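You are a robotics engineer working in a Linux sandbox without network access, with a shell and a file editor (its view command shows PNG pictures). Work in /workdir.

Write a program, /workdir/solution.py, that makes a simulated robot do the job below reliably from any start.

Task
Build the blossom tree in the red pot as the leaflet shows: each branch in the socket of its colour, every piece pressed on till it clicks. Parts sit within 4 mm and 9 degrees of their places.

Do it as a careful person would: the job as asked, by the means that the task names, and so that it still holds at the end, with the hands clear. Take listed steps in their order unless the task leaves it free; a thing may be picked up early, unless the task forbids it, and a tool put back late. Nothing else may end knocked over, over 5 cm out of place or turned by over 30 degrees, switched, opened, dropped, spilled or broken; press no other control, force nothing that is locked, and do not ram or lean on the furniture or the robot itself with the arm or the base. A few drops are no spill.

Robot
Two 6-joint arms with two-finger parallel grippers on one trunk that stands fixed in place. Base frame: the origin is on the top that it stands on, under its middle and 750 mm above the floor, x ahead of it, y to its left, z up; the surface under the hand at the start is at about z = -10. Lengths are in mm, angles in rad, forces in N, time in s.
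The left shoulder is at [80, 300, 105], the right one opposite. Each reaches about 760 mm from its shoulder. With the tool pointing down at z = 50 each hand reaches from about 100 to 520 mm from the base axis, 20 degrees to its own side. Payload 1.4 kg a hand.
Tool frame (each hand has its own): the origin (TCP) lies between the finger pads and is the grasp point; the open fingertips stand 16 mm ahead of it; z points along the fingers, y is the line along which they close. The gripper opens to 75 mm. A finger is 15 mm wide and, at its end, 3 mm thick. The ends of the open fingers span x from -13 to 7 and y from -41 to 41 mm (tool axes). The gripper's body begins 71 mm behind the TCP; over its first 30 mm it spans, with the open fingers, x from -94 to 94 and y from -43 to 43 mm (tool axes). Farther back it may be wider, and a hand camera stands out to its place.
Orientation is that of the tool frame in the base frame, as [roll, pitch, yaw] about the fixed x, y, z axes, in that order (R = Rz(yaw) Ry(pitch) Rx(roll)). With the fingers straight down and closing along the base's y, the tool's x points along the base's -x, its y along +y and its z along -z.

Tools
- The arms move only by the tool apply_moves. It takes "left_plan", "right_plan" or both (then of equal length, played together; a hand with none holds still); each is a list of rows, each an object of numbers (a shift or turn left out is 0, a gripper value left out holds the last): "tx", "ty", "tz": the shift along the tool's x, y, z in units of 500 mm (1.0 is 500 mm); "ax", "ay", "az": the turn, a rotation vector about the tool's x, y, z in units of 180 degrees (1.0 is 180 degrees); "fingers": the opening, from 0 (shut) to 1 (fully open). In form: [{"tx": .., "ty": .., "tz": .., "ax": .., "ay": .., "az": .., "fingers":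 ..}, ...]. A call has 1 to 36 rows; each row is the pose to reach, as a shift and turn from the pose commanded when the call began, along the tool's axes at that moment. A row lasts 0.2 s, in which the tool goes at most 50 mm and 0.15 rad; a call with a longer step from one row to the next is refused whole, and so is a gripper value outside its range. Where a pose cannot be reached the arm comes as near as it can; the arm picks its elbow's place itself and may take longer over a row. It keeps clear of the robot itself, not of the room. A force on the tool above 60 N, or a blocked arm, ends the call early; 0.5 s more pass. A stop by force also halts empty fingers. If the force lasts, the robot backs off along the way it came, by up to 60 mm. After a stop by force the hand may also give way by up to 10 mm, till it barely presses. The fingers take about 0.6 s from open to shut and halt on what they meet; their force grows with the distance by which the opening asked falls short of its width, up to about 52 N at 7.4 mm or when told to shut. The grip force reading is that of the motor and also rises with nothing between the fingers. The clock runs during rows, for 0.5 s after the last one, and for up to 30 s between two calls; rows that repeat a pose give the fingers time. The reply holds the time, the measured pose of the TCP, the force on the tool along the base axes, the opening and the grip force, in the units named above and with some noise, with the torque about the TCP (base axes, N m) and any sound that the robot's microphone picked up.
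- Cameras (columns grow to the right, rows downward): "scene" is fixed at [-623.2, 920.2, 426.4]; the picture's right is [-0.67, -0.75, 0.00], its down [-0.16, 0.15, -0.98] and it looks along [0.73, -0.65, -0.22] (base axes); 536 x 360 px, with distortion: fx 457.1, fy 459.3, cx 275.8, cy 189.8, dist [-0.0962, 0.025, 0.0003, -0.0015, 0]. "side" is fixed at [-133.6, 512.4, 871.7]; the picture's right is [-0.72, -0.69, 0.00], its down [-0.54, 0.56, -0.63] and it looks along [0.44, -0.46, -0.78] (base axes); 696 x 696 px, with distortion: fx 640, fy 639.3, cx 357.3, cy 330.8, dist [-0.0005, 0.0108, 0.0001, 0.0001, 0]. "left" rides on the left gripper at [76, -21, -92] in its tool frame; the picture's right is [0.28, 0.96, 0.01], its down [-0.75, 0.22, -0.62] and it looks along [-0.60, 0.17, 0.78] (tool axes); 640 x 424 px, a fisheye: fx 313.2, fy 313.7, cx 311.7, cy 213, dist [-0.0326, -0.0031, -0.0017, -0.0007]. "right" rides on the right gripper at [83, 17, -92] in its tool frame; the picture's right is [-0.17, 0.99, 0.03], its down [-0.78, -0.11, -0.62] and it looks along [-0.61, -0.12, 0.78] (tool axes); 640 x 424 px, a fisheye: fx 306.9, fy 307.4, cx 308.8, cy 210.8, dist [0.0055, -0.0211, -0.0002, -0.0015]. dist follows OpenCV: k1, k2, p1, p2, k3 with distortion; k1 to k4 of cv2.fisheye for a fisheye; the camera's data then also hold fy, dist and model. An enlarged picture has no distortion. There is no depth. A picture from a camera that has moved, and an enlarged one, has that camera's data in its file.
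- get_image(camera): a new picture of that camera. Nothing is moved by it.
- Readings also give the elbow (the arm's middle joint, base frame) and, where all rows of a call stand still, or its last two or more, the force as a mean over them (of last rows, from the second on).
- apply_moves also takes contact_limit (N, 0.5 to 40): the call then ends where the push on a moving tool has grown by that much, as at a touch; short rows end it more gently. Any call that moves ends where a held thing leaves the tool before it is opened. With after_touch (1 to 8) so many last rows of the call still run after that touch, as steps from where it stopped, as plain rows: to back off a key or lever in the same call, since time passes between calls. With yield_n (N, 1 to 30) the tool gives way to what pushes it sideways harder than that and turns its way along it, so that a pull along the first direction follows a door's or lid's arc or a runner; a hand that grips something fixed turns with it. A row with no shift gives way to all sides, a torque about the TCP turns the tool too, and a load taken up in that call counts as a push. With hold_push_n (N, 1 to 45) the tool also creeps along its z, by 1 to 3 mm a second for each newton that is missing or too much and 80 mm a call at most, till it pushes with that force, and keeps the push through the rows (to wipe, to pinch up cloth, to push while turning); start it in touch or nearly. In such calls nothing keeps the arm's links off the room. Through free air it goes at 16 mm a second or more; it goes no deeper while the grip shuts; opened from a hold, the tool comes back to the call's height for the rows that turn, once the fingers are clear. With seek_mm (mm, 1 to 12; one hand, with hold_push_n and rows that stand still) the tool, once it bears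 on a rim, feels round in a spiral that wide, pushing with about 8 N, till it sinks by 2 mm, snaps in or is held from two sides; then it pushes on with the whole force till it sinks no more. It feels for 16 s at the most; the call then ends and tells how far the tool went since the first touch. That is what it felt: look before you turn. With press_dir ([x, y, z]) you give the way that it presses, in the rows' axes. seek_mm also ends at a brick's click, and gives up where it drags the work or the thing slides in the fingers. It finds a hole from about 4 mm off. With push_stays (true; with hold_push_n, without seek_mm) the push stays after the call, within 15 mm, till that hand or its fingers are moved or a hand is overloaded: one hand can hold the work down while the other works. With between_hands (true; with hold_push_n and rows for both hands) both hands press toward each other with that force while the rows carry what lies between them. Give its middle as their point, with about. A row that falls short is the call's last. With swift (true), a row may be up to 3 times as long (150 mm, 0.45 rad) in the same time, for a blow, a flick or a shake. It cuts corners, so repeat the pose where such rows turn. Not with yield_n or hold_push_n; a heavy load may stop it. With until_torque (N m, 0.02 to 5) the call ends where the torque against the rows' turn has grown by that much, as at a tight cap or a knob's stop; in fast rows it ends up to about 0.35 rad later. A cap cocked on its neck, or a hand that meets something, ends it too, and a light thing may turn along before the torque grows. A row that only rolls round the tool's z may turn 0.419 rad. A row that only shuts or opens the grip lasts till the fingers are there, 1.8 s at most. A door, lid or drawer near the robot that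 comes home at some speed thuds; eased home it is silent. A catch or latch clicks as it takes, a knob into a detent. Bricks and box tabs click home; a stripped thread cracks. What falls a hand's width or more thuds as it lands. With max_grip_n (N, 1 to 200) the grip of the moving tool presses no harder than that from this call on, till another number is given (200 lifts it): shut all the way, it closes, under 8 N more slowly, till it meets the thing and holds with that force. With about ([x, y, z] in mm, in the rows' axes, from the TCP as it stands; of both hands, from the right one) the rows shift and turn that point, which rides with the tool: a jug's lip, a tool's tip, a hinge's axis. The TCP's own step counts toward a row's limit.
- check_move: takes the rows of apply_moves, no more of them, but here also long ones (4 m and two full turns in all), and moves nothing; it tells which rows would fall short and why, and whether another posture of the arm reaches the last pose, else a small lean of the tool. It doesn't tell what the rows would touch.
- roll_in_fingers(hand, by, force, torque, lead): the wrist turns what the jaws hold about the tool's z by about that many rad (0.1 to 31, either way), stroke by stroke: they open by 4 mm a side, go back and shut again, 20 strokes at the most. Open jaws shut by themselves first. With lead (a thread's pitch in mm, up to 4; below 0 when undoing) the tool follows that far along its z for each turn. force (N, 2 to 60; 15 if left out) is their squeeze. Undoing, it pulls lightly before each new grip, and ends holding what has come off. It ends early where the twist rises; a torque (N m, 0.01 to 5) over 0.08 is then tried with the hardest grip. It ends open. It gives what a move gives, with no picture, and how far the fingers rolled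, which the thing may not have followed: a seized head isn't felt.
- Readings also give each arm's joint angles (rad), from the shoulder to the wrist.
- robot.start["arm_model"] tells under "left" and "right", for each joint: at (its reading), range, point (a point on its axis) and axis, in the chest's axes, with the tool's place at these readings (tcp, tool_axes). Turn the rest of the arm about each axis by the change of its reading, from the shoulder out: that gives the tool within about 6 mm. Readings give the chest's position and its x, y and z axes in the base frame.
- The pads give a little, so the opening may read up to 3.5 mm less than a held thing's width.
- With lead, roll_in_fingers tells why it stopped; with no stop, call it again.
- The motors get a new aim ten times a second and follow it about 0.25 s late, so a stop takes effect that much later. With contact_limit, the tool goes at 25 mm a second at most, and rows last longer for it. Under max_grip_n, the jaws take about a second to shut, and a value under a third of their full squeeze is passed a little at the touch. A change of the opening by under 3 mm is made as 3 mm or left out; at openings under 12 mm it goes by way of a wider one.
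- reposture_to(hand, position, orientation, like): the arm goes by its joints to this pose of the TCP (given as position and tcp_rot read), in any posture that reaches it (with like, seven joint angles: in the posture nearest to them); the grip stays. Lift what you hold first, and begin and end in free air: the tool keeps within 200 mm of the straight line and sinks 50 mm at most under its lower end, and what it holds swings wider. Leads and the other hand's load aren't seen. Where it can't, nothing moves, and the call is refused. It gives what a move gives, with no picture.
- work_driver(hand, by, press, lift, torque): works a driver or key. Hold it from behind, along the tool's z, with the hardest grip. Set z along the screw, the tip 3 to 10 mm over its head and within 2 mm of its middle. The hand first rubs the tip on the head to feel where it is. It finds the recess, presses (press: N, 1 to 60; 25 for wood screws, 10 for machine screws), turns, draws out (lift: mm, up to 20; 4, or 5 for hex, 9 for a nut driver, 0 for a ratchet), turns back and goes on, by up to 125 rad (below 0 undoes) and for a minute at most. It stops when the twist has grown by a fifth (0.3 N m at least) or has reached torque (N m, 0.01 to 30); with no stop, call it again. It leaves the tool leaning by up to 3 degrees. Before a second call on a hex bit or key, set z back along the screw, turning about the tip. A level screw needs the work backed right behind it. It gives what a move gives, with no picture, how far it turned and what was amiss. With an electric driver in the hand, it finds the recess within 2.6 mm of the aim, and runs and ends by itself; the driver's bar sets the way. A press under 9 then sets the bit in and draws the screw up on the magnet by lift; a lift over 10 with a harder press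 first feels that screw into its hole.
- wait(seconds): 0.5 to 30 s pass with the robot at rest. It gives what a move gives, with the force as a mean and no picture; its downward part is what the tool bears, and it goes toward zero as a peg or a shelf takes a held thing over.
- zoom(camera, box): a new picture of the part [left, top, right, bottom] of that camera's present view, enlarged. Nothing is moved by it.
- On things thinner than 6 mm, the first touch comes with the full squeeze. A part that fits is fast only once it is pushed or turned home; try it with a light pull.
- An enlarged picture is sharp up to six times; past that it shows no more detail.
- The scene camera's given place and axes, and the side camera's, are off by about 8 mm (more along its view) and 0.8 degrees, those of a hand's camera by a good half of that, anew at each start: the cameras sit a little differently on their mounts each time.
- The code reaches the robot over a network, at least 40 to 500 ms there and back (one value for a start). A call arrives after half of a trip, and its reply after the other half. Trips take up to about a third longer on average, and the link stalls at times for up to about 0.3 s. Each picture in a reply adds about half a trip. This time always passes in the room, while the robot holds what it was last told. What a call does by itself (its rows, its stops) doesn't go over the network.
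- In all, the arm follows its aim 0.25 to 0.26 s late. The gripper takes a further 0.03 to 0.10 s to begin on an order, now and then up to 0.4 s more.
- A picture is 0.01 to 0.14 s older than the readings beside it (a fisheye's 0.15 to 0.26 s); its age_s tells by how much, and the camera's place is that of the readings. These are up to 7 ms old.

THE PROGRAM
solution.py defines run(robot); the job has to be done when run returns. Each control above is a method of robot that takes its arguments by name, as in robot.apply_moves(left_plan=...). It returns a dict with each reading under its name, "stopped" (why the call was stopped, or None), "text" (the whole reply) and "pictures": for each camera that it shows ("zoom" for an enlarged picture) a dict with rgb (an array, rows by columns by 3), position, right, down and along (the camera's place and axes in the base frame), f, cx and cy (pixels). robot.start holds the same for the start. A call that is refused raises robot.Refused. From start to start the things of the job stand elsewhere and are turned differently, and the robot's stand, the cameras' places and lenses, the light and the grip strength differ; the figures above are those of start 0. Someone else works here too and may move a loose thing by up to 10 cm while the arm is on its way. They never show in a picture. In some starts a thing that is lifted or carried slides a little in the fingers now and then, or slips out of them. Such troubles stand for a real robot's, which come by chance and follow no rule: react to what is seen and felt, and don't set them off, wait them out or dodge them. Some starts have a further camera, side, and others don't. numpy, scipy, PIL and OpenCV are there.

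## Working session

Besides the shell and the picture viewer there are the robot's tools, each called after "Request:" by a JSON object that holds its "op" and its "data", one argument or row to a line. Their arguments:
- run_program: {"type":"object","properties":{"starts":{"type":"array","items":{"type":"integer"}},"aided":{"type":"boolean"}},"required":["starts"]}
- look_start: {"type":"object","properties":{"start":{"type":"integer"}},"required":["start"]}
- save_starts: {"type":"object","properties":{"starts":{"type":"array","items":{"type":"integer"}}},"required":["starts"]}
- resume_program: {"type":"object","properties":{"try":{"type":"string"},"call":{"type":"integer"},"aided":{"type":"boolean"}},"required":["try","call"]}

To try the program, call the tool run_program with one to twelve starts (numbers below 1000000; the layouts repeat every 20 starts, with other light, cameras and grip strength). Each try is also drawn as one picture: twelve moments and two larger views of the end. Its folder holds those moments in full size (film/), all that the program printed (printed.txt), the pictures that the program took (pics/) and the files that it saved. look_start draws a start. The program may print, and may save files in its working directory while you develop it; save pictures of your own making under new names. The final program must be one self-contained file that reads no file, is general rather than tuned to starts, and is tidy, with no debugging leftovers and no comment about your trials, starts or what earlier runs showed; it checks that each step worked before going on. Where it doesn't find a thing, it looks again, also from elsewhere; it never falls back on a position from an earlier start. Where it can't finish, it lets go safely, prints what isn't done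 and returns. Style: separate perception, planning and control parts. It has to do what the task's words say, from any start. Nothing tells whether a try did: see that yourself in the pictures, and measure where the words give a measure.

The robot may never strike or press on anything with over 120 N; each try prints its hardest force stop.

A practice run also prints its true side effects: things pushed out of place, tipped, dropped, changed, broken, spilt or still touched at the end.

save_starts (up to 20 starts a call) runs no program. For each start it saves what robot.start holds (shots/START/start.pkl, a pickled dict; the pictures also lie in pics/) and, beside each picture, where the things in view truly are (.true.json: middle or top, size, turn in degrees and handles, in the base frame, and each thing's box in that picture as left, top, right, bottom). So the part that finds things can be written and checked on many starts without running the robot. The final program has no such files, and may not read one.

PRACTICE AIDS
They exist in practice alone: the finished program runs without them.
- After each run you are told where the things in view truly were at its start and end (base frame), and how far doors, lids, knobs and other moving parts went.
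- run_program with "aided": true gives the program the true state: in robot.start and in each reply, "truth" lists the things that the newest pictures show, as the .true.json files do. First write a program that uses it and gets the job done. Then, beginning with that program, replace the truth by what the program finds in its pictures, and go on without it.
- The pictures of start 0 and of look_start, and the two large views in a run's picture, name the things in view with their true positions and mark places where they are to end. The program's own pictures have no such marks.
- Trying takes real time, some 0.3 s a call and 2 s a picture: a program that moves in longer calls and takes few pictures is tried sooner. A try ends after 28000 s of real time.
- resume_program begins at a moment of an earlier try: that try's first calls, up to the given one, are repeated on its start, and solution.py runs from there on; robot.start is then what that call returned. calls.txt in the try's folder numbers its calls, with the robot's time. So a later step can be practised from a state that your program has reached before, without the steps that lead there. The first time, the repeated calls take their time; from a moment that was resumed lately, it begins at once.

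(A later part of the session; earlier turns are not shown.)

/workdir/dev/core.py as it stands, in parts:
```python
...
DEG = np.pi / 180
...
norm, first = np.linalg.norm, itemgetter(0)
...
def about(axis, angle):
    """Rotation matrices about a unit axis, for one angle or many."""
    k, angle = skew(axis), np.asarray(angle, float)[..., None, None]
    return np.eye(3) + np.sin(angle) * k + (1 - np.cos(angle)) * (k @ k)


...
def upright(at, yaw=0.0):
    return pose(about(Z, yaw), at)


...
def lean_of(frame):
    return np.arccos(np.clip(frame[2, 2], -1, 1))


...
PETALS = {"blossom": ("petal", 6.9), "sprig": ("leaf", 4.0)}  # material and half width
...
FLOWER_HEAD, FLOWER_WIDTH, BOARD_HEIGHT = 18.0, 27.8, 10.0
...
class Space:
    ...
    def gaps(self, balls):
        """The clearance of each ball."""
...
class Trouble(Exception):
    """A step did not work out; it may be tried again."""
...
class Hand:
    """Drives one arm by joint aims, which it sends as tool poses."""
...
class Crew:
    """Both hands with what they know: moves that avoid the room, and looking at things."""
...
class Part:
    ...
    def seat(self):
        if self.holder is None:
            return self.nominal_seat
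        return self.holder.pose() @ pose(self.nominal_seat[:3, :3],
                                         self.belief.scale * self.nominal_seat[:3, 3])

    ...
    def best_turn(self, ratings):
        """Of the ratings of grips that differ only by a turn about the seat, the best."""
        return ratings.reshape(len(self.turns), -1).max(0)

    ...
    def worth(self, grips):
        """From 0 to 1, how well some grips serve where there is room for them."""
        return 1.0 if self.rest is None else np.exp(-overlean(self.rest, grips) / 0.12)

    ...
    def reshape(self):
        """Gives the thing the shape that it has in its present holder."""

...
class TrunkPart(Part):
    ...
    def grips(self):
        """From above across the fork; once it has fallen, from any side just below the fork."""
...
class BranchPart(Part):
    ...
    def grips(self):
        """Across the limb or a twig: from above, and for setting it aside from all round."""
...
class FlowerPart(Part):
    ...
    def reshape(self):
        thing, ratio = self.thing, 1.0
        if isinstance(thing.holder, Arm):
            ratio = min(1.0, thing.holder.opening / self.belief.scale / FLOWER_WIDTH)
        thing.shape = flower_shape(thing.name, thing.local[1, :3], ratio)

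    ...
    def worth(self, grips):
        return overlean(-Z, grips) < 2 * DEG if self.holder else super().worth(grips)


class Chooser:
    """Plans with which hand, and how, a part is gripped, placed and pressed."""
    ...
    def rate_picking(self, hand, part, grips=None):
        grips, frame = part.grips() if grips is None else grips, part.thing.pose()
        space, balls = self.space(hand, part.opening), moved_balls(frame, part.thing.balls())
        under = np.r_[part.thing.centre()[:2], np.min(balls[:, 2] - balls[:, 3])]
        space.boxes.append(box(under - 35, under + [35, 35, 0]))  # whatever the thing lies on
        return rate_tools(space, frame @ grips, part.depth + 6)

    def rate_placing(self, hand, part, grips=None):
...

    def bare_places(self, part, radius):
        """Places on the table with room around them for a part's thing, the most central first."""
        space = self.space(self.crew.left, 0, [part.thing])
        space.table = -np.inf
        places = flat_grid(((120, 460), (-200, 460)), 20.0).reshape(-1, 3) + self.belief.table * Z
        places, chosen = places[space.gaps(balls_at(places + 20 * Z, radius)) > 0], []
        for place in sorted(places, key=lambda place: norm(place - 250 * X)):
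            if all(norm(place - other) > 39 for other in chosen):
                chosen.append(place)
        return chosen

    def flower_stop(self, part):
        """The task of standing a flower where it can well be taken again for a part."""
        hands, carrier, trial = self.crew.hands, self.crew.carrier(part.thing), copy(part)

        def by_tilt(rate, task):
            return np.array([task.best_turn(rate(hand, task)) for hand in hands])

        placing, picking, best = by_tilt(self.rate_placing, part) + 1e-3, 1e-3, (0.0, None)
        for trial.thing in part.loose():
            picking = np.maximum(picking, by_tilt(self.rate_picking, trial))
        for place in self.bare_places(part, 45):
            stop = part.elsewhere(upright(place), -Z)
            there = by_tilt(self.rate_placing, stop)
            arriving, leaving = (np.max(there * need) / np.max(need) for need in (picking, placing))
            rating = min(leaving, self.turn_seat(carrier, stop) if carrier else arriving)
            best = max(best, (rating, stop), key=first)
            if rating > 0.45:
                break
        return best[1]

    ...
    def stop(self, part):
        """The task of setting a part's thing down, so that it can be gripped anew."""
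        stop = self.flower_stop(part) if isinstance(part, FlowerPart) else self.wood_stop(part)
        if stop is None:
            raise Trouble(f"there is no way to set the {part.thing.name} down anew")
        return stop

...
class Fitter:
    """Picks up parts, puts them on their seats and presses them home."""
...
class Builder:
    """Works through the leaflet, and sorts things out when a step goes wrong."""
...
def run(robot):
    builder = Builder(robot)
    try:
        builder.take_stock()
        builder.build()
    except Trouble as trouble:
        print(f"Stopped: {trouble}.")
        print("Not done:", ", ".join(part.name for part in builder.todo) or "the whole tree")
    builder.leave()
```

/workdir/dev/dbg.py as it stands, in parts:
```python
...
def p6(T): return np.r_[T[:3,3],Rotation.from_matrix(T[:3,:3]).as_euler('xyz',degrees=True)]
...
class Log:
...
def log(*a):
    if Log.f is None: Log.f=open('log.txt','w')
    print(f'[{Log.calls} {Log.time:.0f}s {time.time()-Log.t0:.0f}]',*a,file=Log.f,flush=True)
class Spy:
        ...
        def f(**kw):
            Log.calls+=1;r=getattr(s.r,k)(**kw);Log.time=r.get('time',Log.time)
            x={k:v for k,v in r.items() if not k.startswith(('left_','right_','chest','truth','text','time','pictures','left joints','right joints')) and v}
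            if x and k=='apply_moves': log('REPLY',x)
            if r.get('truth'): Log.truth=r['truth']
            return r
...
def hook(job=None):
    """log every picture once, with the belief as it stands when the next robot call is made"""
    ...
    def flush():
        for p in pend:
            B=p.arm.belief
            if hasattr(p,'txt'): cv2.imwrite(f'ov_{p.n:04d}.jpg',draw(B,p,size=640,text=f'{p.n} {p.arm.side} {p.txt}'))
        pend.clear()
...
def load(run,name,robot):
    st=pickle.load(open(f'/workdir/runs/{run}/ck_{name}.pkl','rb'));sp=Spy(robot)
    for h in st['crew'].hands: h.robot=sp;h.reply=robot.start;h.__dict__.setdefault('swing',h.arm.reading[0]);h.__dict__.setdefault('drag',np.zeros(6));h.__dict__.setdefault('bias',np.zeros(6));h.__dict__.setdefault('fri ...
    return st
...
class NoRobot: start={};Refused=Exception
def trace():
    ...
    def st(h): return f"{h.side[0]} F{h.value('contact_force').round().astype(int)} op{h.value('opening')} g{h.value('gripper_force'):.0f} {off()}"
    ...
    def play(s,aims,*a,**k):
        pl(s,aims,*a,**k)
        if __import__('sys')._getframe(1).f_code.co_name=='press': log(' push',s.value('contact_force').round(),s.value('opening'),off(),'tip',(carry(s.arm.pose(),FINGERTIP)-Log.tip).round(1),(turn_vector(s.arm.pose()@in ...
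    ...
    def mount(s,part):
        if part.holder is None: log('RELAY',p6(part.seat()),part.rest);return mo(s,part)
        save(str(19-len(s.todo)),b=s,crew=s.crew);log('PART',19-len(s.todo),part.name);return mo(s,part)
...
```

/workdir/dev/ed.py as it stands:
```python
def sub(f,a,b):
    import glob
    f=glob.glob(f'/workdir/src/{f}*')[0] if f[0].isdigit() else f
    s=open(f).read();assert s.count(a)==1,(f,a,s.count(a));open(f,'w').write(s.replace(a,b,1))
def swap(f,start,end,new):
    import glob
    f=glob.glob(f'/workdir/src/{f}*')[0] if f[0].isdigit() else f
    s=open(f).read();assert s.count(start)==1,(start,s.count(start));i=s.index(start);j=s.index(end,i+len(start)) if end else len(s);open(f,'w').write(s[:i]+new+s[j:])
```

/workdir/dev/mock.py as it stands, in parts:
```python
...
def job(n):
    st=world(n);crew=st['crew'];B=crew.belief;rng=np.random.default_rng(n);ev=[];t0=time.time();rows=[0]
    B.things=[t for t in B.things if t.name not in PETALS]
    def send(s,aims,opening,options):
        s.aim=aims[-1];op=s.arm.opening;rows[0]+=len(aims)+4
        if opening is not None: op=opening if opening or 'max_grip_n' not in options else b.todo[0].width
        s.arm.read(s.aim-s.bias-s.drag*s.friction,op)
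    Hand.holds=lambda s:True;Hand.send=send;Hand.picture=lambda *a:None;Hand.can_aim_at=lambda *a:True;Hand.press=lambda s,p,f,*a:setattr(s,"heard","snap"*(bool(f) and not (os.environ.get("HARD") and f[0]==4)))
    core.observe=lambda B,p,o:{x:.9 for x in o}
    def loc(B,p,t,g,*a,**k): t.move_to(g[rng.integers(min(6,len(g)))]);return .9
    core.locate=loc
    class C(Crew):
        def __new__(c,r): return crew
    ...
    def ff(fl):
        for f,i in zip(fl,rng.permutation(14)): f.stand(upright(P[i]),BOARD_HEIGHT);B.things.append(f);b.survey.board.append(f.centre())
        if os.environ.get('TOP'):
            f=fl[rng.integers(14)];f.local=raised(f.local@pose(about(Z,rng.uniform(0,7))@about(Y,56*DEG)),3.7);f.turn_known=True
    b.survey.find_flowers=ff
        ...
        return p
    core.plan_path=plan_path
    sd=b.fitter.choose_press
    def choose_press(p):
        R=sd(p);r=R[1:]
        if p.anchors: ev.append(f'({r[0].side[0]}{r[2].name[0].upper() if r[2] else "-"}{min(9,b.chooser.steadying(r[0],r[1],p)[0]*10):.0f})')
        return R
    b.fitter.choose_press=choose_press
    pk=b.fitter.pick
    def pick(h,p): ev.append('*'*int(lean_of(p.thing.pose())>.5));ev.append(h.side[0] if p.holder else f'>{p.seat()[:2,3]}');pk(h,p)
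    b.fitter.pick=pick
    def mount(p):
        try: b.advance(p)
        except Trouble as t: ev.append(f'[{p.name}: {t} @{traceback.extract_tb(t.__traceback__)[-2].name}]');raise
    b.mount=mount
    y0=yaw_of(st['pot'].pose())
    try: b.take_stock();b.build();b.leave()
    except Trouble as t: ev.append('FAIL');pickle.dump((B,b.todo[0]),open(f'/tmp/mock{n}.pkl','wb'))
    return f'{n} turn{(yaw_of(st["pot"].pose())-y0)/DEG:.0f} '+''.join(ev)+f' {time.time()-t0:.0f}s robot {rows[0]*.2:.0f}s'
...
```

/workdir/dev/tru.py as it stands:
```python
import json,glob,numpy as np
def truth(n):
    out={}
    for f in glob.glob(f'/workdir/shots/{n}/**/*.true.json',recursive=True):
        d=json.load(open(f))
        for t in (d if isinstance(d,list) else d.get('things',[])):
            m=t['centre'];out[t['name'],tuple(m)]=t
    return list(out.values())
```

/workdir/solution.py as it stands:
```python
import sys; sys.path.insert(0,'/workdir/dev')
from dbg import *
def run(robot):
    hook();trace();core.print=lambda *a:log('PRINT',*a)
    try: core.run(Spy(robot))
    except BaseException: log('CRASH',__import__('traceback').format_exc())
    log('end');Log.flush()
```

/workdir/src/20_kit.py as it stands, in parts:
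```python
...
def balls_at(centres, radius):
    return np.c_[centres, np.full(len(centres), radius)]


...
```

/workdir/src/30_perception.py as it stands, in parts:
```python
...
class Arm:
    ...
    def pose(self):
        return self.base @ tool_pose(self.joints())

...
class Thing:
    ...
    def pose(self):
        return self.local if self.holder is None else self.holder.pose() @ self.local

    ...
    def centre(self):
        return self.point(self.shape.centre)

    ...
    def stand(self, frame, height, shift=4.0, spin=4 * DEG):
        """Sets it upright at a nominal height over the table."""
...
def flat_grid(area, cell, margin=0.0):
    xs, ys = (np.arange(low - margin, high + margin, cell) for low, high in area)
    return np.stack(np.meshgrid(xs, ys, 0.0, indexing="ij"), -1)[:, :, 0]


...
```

```bash
cd /workdir/dev; cat dbg.py; cat e6.py; cat build.py; cat ed.py; cat sm.sh ev.sh
```

```text
from core import *
import core,pickle,time,os
np.set_printoptions(precision=2,suppress=True,linewidth=170)
def draw(belief,pic,owners=None,size=533,text='',crop=False):
    owners=owners or belief.things+belief.arms
    os_=outlines(belief,pic,owners);tc=inverse(pic.arm.camera())
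    for o in os_: o.place(pic,tc)
    x0=np.zeros(2);sd=pic.size.max()
    if crop and os_:
        u=np.vstack([o.pixels for o in os_]);lo,hi=u.min(0)-15,u.max(0)+15;sd=(hi-lo).max();x0=(lo+hi)/2-sd/2
    k=size/sd;im=cv2.warpAffine(pic.rgb[...,::-1],np.array([[k,0,-k*x0[0]],[0,k,-k*x0[1]]]),(size,size),flags=cv2.INTER_LINEAR)
    im=(255*(np.clip(im,0,255)/255)**.75).astype(np.uint8)
    for o in os_:
        r,s=find_edges(pic,o,max(2.5,.5*o.per_mm))
        for u,a,b in zip(o.pixels,r,s):
            cv2.circle(im,tuple(int(v) for v in np.round((u-x0)*k*16)),13,(255,255,0) if b>.08 and abs(a)<max(1.2,.3*o.per_mm) else (255,0,255),-1,cv2.LINE_AA,4)
    im=np.ascontiguousarray(im[::-1,::-1])
    cv2.putText(im,text,(4,14),0,.45,(0,0,0),3);cv2.putText(im,text,(4,14),0,.45,(255,255,255),1)
    return im
def sheet(ims,name='a',cols=3):
    ims=list(ims);ims+=[ims[0]*0]*(-len(ims)%cols)
    cv2.imwrite(f'/workdir/view/{name}.png',np.vstack([np.hstack(ims[i:i+cols]) for i in range(0,len(ims),cols)]))
def p6(T): return np.r_[T[:3,3],Rotation.from_matrix(T[:3,:3]).as_euler('xyz',degrees=True)]
def nm(o): return getattr(o,'name',None) or o.side
def sh(s): return ' '.join(f'{nm(o)}:{v:.2f}' for o,v in s.items())
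def armstr(a): return f'{a.side} off{a.offset/DEG} sag{a.sag/DEG} base{p6(a.base)}'
class Log:
    f=None;n=0;calls=0;t0=time.time();depth=0;time=0
def log(*a):
    if Log.f is None: Log.f=open('log.txt','w')
    print(f'[{Log.calls} {Log.time:.0f}s {time.time()-Log.t0:.0f}]',*a,file=Log.f,flush=True)
class Spy:
    def __init__(s,r): s.r=r;s.start=r.start;s.Refused=r.Refused
    def __getattr__(s,k):
        if k.startswith('__') or k=='r': raise AttributeError(k)
        def f(**kw):
            Log.calls+=1;r=getattr(s.r,k)(**kw);Log.time=r.get('time',Log.time)
            x={k:v for k,v in r.items() if not k.startswith(('left_','right_','chest','truth','text','time','pictures','left joints','right joints')) and v}
            if x and k=='apply_moves': log('REPLY',x)
            if r.get('truth'): Log.truth=r['truth']
            return r
        return f
    def __getstate__(s): return {}
def hook(job=None):
    """log every picture once, with the belief as it stands when the next robot call is made"""
    ob,lo,pi,se=core.observe,core.locate,Hand.picture,Hand.send;pend=[]
    def flush():
        for p in pend:
            B=p.arm.belief
            if hasattr(p,'txt'): cv2.imwrite(f'ov_{p.n:04d}.jpg',draw(B,p,size=640,text=f'{p.n} {p.arm.side} {p.txt}'))
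        pend.clear()
    def observe(B,p,o):
        s=ob(B,p,o)
        if not Log.depth: p.txt=sh(s);log('see',p.n,p.arm.side,p.txt,'| miss' if not s else '','s=%.4f'%B.scale)
        return s
    def locate(B,p,t,*a,**k):
        Log.depth+=1;s=lo(B,p,t,*a,**k);Log.depth-=1;p.txt=f'loc {t.name}:{s:.2f}';log('locate',p.n,p.arm.side,p.txt);return s
    def picture(s,*a,**k):
        flush();p=pi(s,*a,**k);p.n=Log.calls;pend.append(p);p.txt=''
        if getattr(Log,'keep',1):
            rgb=p.rgb;p.rgb=None;pickle.dump(p,open(f'pic_{p.n:04d}.pkl','wb'));p.rgb=rgb
        return p
    def send(s,*a,**k): flush();return se(s,*a,**k)
    core.observe=observe;core.locate=locate;Hand.picture=picture;Hand.send=send;Log.flush=flush;log('start')
def loadpic(run,n):
    import glob
    d=glob.glob(f'/workdir/runs/{run}')[0];p=pickle.load(open(f'{d}/pic_{n:04d}.pkl','rb'))
    p.rgb=cv2.GaussianBlur((cv2.imread(sorted(glob.glob(f'{d}/pics/*_zoom.png'),key=lambda f:int(f.split('/')[-1].split('_')[0]))[sorted(glob.glob(f'{d}/pic_*.pkl')).index(f'{d}/pic_{n:04d}.pkl')-len(glob.glob(f'{d}/pic_*.pkl'))])[...,::-1]*p.arm.gains).astype(np.float32),(0,0),.8);return p
def save(name,**st):
    Log.flush();pickle.dump(st,open(f'ck_{name}.pkl','wb'));log('CHECKPOINT',name,Log.calls)
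def load(run,name,robot):
    st=pickle.load(open(f'/workdir/runs/{run}/ck_{name}.pkl','rb'));sp=Spy(robot)
    for h in st['crew'].hands: h.robot=sp;h.reply=robot.start;h.__dict__.setdefault('swing',h.arm.reading[0]);h.__dict__.setdefault('drag',np.zeros(6));h.__dict__.setdefault('bias',np.zeros(6));h.__dict__.setdefault('friction',JOINT_FRICTION)
    return st
def rep(h): return f"{h.side} F{h.value('contact_force')} op{h.value('opening')} g{h.value('gripper_force')} tcp{p6(h.arm.pose())}"
def picns(r): return sorted(int(f[-8:-4]) for f in __import__('glob').glob(f'/workdir/runs/{r}/pic_*.pkl'))
class NoRobot: start={};Refused=Exception
def trace():
    import functools
    def wrap(cls,name,post=None):
        f=getattr(cls,name)
        @functools.wraps(f)
        def g(s,*a,**k):
            for x in a:
                if isinstance(x,Part): Log.part=x
            try: r=f(s,*a,**k)
            except Trouble as t: log('TROUBLE in',name,t);raise
            if post: log(name,post(s,a,k,r))
            return r
        setattr(cls,name,g)
    def off():
        p=getattr(Log,'part',None)
        if p is None or p.thing is None: return ''
        o=p6(p.offset());return f'off{o.round(1)}' if norm(o[:3])<40 else ''
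    def st(h): return f"{h.side[0]} F{h.value('contact_force').round().astype(int)} op{h.value('opening')} g{h.value('gripper_force'):.0f} {off()}"
    wrap(Hand,'line',lambda s,a,k,r:f'e{(s.arm.pose()-a[0])[:3,3].round(1)} {st(s)}')
    wrap(Hand,'feel_down',lambda s,a,k,r:st(s))
    wrap(Hand,'grip',lambda s,a,k,r:st(s))
    pl=Hand.play
    def play(s,aims,*a,**k):
        pl(s,aims,*a,**k)
        if __import__('sys')._getframe(1).f_code.co_name=='press': log(' push',s.value('contact_force').round(),s.value('opening'),off(),'tip',(carry(s.arm.pose(),FINGERTIP)-Log.tip).round(1),(turn_vector(s.arm.pose()@inverse(Log.T))/DEG).round(1),'oth',s.reply[('left' if s.side=='right' else 'right')+'_contact_force'][2])
    pr=Hand.press
    def press(s,p,f,*a,**k):
        Log.T=s.arm.pose();Log.tip=carry(s.arm.pose(),FINGERTIP)
        if f: log('press',s.side[0],p6(s.arm.pose()).round(),'d',(p-Log.tip).round(1),a,'st',strain(s.arm,s.arm.joints(),p,-f[-1]*Z))
        return pr(s,p,f,*a,**k)
    Hand.press=press
    Hand.play=play
    wrap(Chooser,'turn_seat',lambda s,a,k,r:f'{a[0].side} {r:.2f}')
    wrap(Chooser,'ease',lambda s,a,k,r:f'{r:.2f}')
    wrap(Fitter,'choose_press',lambda s,a,k,r:f'{r[0][-1]} {r[1].side} {r[3] and r[3].name}')
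    wrap(Builder,'turn_tree',lambda s,a,k,r:p6(s.pot.pose()))
    wrap(Chooser,'best_flower',lambda s,a,k,r:f'{r[2] and r[2].side} {r[0]:.2g} {r[1] and r[1].centre().round()}');wrap(Survey,'find_fallen',lambda s,a,k,r:p6(a[0].pose()));wrap(Fitter,'see',lambda s,a,k,r:f'{r} {p6(a[1].thing.pose()).round()} lean {lean_of(a[1].thing.pose())/DEG:.0f}')
    wrap(Survey,'find_flowers',lambda s,a,k,r:f'{sum(f.is_loose() for f in a[0])}/{len(a[0])}')
    wrap(Fitter,'watch',lambda s,a,k,r:off())
    pp=core.plan_path
    def plan_path(sp,a,b,gap,*r):
        t=time.time();p=pp(sp,a,b,gap,*r)
        if not p or gap<30: log('path',sp.arm.side,gap,p and len(p),'%.1fs'%(time.time()-t),*((sp.clearance([a,b]),a,b) if not p and gap<20 else ()))
        return p
    core.plan_path=plan_path
    ta=Hand.take_aim_anew
    def anew(s): log('ANEW aim',s.aim,'at',s.arm.reading);ta(s)
    Hand.take_aim_anew=anew
    fc=Crew.face
    def face(s,*a,**k):
        r=fc(s,*a,**k)
        if not r: log('NOFACE')
        return r
    Crew.face=face
    for n in ('pick','bring','insert','release','push_home'): wrap(Fitter,n,lambda s,a,k,r:f'DONE {off()} clicked={Log.part.clicked} local{p6(Log.part.thing.local).round(1)}')
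    for n in ('advance','recover'): wrap(Builder,n)
    mo=Builder.mount
    def mount(s,part):
        if part.holder is None: log('RELAY',p6(part.seat()),part.rest);return mo(s,part)
        save(str(19-len(s.todo)),b=s,crew=s.crew);log('PART',19-len(s.todo),part.name);return mo(s,part)
    Builder.mount=mount
def world(n):
    old=n in (21,22,23,24,28,29,34,38)
    st=load(f'{"019" if old else "025"}_start{n}','wood',NoRobot);B=st['crew'].belief
    if old: B.fixtures.pop();st['fl']=[]
    st['trunk'].shape=trunk_shape()
    for c in st['br']: st['br'][c].shape=branch_shape(c)
    return st
def seat_it(p): s=p.seat();p.thing.holder=p.holder;p.thing.local=inverse(p.holder.pose())@s
from dbg import *
def run(robot):
    hook();trace();core.print=lambda *a:log('PRINT',*a)
    try: core.run(Spy(robot))
    except BaseException: log('CRASH',__import__('traceback').format_exc())
    log('end');Log.flush()
import sys,glob
src='\n\n'.join(open(f).read() for f in sorted(glob.glob('/workdir/src/*.py')))
open('/workdir/dev/core.py','w').write(src)
if len(sys.argv)>1:
    if sys.argv[1]=='final': open('/workdir/solution.py','w').write(src)
    else: open('/workdir/solution.py','w').write("import sys; sys.path.insert(0,'/workdir/dev')\n"+open(sys.argv[1]).read())
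def sub(f,a,b):
    import glob
    f=glob.glob(f'/workdir/src/{f}*')[0] if f[0].isdigit() else f
    s=open(f).read();assert s.count(a)==1,(f,a,s.count(a));open(f,'w').write(s.replace(a,b,1))
def swap(f,start,end,new):
    import glob
    f=glob.glob(f'/workdir/src/{f}*')[0] if f[0].isdigit() else f
    s=open(f).read();assert s.count(start)==1,(start,s.count(start));i=s.index(start);j=s.index(end,i+len(start)) if end else len(s);open(f,'w').write(s[:i]+new+s[j:])
#!/bin/bash
# summary of a run's logs
for d in /workdir/runs/$1_start*; do echo "== $(basename $d) $(grep -c PART $d/log.txt) parts $(tail -1 $d/log.txt | cut -c1-30)"; grep "PRINT\|CRASH\|ANEW\|Error" $d/log.txt | grep -v "Not done\|Stopped" | sed 's/PRINT//; s/ branch//g; s/^\[\([0-9]*\) [^]]*\]/\1/' | cut -c1-${2:-140} | head -${3:-6}; done
#!/bin/bash
# ev.sh RUN from to [width]: condensed log
./lg.sh $1 400 | awk -v a=$2 -v b=$3 '$1>=a && $1<=b' | grep -v "TROUBLE in \(advance\|line\|pick\|insert\|bring\|recover\)\|REPLY {'stopped\|CHECKPOINT\|${5:-zzzz}" | sed 's/; the commanded pose is now the measured one//; s/clicked=//; s/blossom/bl/g; s/ on the / /' | cut -c1-${4:-120}
```

```bash
cd /workdir/dev; cat > q.py <<'EOF'
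from ed import *
sub('mock.py',"    B.things=[t for t in B.things if t.name not in PETALS]\n","    B.things=[t for t in B.things if t.name not in PETALS];B.pegs=np.zeros((0,3))\n    for t in B.things: t.taken_from=[];t.turn_known=False\n")
sub('mock.py',"f.stand(upright(P[i]),BOARD_HEIGHT);B.things.append(f);b.survey.board.append(f.centre())","f.stand(upright(P[i]),BOARD_HEIGHT)\n        B.pegs=np.array([f.pose()[:3,3] for f in fl])")
sub('mock.py',"about(Y,56*DEG)),3.7)","about(Y,int(os.environ['TOP'])*DEG)),{56:3.7,180:22}[int(os.environ['TOP'])])")
sub('80',"""    except Trouble as trouble:
        print(f"Stopped: {trouble}.")""","""    except Exception as trouble:
        print(f"Stopped: {trouble}.")""")
EOF
python3 q.py; python3 build.py; timeout 560 python3 mock.py 20 25
```

```text
20 turn0 lllllrrrrrrrrrrrlrr 119s robot 918s
25 turn-12 lllllrrrrrlrrrrrrrr 163s robot 978s
```

```bash
cd /workdir/dev; (TOP=180 timeout 280 python3 mock.py 21 26; TOP=56 timeout 280 python3 mock.py 22 27) 2>&1 | tail -30
```

```text
21 turn0 lllllrrrrrrrrrrrlr*>[240. -80.]*>[280. -80.]*>[240. -80.]*>[240. -80.][blossom on the trunk (left): no blossom can be gripped @fetch]FAIL 109s robot 1011s
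26 turn0 rllllrrrrrrrrrrrrr*>[ 240. -100.]*>[ 240. -100.]*>[ 240. -100.]*>[ 240. -100.][blossom on the trunk (left): no blossom can be gripped @fetch]FAIL 122s robot 998s
22 turn-22 lllllrrrlrlrrrrrlr*>[280.   0.]r 174s robot 977s
27 turn0 rllllrrrrrrrrr>[ 180. -120.]rrlr*>[ 240. -100.]>[ 240. -100.]>[ 240. -100.]>[ 240. -100.]r 135s robot 1086s
```

```bash
cd /workdir/dev; cat > q.py <<'EOF'
from ed import *
sub('mock.py',"ev.append('*'*int(lean_of(p.thing.pose())>.5))","ev.append(f'*{lean_of(p.thing.pose())/DEG:.0f}'*int(lean_of(p.thing.pose())>.05))")
sub('mock.py',"    pk=b.fitter.pick\n","""    bf=b.chooser.best_flower
    def best_flower(h,p):
        r=bf(h,p)
        if os.environ.get('V') and (r[0]<.2 or not p.holder): ev.append(f'<{len(h)}{"s" if not p.holder else ""} {r[0]:.2g}>')
        return r
    b.chooser.best_flower=best_flower
    pk=b.fitter.pick
""")
EOF
python3 q.py; (V=1 TOP=180 timeout 280 python3 mock.py 21 & V=1 TOP=56 timeout 280 python3 mock.py 27; wait) 2>&1 | tail -30
```

```text
21 turn0 lllllrrrrrrrrrrrlr<1 0><2s 8.9e-08><2s 8.9e-08>*180>[240. -80.]<2 0><2s 1.8e-07><2s 1.8e-07>*97>[280. -80.]<2 0><2s 2.8e-07><2s 2.8e-07>*97>[240. -80.]<2 0><2s 2.8e-07><2s 2.8e-07>*97>[240. -80.]<2 0>[blossom on the trunk (left): no blossom can be gripped @fetch]FAIL 106s robot 1011s
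27 turn0 rllllrrrrrrrrr<1 0.019><2s 0.35><2s 0.35>>[ 180. -120.]rrlr<1 0><2s 0.095><2s 0.095>*56>[ 240. -100.]<2 6.1e-05><2s 0.08><2s 0.08>*8>[ 240. -100.]<2 5.4e-05><2s 0.08><2s 0.08>*8>[ 240. -100.]<2 5.4e-05><2s 0.08><2s 0.08>*8>[ 240. -100.]<2 5.4e-05>*8r 134s robot 1086s
```

```bash
cd /workdir/dev; sed -i "s/pickle.dump((B,b.todo\[0\]),open/pickle.dump((B,b.todo[0],[h.arm for h in crew.hands]),open/" mock.py; cat > q.py <<'EOF'
from dbg import *
B,p=pickle.load(open('/tmp/mock21.pkl','rb'))[:2]
class H: pass
crew=Crew.__new__(Crew);crew.belief=B;crew.hands=[H(),H()];crew.left,crew.right=crew.hands
for h,a in zip(crew.hands,B.arms): h.arm=a;h.side=a.side
ch=Chooser(crew);s=ch.stop(p);print(p6(p.thing.pose()),p.thing.pose()[:3,2],B.table,p6(s.seat()))
print(np.r_[p.TILTS,p.STEEP_TILTS,-p.STEEP_TILTS])
for h in crew.hands:
    print(s.best_turn(ch.rate_picking(h,s)));print(s.best_turn(ch.rate_placing(h,s)))
print(s.best_turn(s.worth(s.grips())))
EOF
python3 q.py
```

```text
[ 246.15  -89.64   11.39   98.07   29.75 -145.97] [-0.5   0.86 -0.12] -6.721972329817568 [240.   -80.    -6.72   0.     0.     0.  ]
[ -30  -20   -9    3   15   25   35   42   50   58   70   85  139  145  155  -42  -50  -58  -70  -85 -139 -145 -155]
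[0. 0. 0. 0. 0. 0. 0. 0. 0. 0. 0. 0. 0. 0. 0. 0. 0. 0. 0. 0. 0. 0. 0.]
[0. 0. 0. 0. 0. 0. 0. 0. 0. 0. 0. 0. 0. 0. 0. 0. 0. 0. 0. 0. 0. 0. 0.]
[0.   0.   0.   0.   0.   0.   0.   0.   0.   0.   0.   0.   0.63 0.14 0.   0.   0.   0.   0.   0.   0.42 0.   0.  ]
[0.   0.   0.   0.   0.   0.   0.06 0.61 0.61 0.59 0.55 0.48 0.59 0.61 0.63 0.44 0.43 0.41 0.35 0.22 0.41 0.44 0.48]
[1.   1.   1.   1.   1.   1.   1.   1.   0.31 0.1  0.02 0.   0.   0.   0.   1.   0.31 0.1  0.02 0.   0.   0.   0.  ]
```

```bash
cd /workdir/dev; cat > q.py <<'EOF'
from ed import *
swap('70',"    def bare_places(self","    def flower_stop",'''    def bare_places(self, part, radius):
        """Places on the table with room for a part's thing and a hand, the most central first."""
        space, chosen = self.space(self.crew.left, 0, [part.thing]), []
        space.table = -np.inf
        places = flat_grid(((120, 460), (-200, 460)), 20.0).reshape(-1, 3) + self.belief.table * Z
        places = places[space.gaps(balls_at(places + 20 * Z, radius)) > 0]
        overhead = np.minimum(space.gaps(balls_at(places + 110 * Z, 120)), 0)
        for place in places[np.argsort(norm(places - 250 * X, axis=1) - 5 * overhead)]:
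            if all(norm(place - other) > 39 for other in chosen):
                chosen.append(place)
        return chosen

''')
EOF
python3 q.py; python3 build.py; (V=1 TOP=180 timeout 400 python3 mock.py 21 & V=1 TOP=56 timeout 400 python3 mock.py 27; wait) 2>&1 | tail -30
```

```text
21 turn0 lllllrrrrrrrrrrrlr<1 0><2s 1e-07><2s 1e-07>*180>[ 300. -140.]<2 0><2s 0.00061><2s 0.00061>*97>[ 300. -140.]*43r 106s robot 1003s
27 turn0 rllllrrrrrrrrr<1 0.019><2s 0.34><2s 0.34>>[ 300. -120.]rrlr<1 0><2s 0.12><2s 0.12>*56>[160. 160.]*8r 126s robot 995s
```

```bash
cd /workdir/dev; cat > e6.py <<'EOF'
from dbg import *
import traceback
def run(robot):
    hook();trace();core.print=lambda *a:log('PRINT',*a,*(['CRASH',traceback.format_exc()] if a[0].startswith('Stopped') and 'core.Trouble' not in traceback.format_exc()[-300:] else []))
    try: core.run(Spy(robot))
    except BaseException: log('CRASH',traceback.format_exc())
    log('end');Log.flush()
EOF
cat > e8.py <<'EOF'
from dbg import *
import e6,re,json
def run(robot):
    n=re.findall(r'start(\d+)',os.getcwd()+' '+os.path.realpath('.'))
    log('cwd',os.getcwd())
    plan=json.load(open('/workdir/dev/inject.json'));key=str(n[0]) if n else None
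    if not n:
        for k in plan:
            s=pickle.load(open(f'/workdir/shots/{k}/start.pkl','rb'))
            if abs(s['pictures']['left']['f']-robot.start['pictures']['left']['f'])<1e-6: key=k
    if key in plan:
        k,share=plan[key];st={'armed':False,'done':False};br,fo,bu=Fitter.bring,Hand.follow,Builder.build
        def bring(s,h,p):
            st['armed']=h if not st['done'] and 19-len(st['b'].todo)==k else None
            return br(s,h,p)
        def follow(s,path,*a,**kw):
            if st['armed'] is s:
                st['armed']=None;st['done']=True;path=np.array(path);d=np.r_[0,np.cumsum(norm(np.diff(path,axis=0),axis=1))];t=share*d[-1]
                mid=np.array([np.interp(t,d,path[:,i]) for i in range(6)]);fo(s,[*path[d<t],mid]);log('INJECT',p6(s.arm.pose()))
                s.play([s.aim],45);s.play([s.aim]*3);s.emptied=True;raise Trouble('the held thing left the tool (injected)')
            return fo(s,path,*a,**kw)
        def build(s):
            st['b']=s
            for _ in range(k+1): s.mount(s.todo[0]);s.todo.pop(0)
        Fitter.bring,Hand.follow,Builder.build=bring,follow,build
    e6.run(robot)
EOF
echo '{"1":[1,0.02],"2":[2,0.5],"3":[0,0.02],"4":[0,0.5],"5":[5,0.5],"6":[3,0.999],"7":[5,0.999],"8":[1,0.3],"9":[6,0.15]}' > inject.json; ls /workdir/shots | tr '\n' ' '; python3 build.py e8.py
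```

```text
0 1 10 11 12 13 14 15 16 17 18 19 2 3 4 5 6 7 8 9 
```

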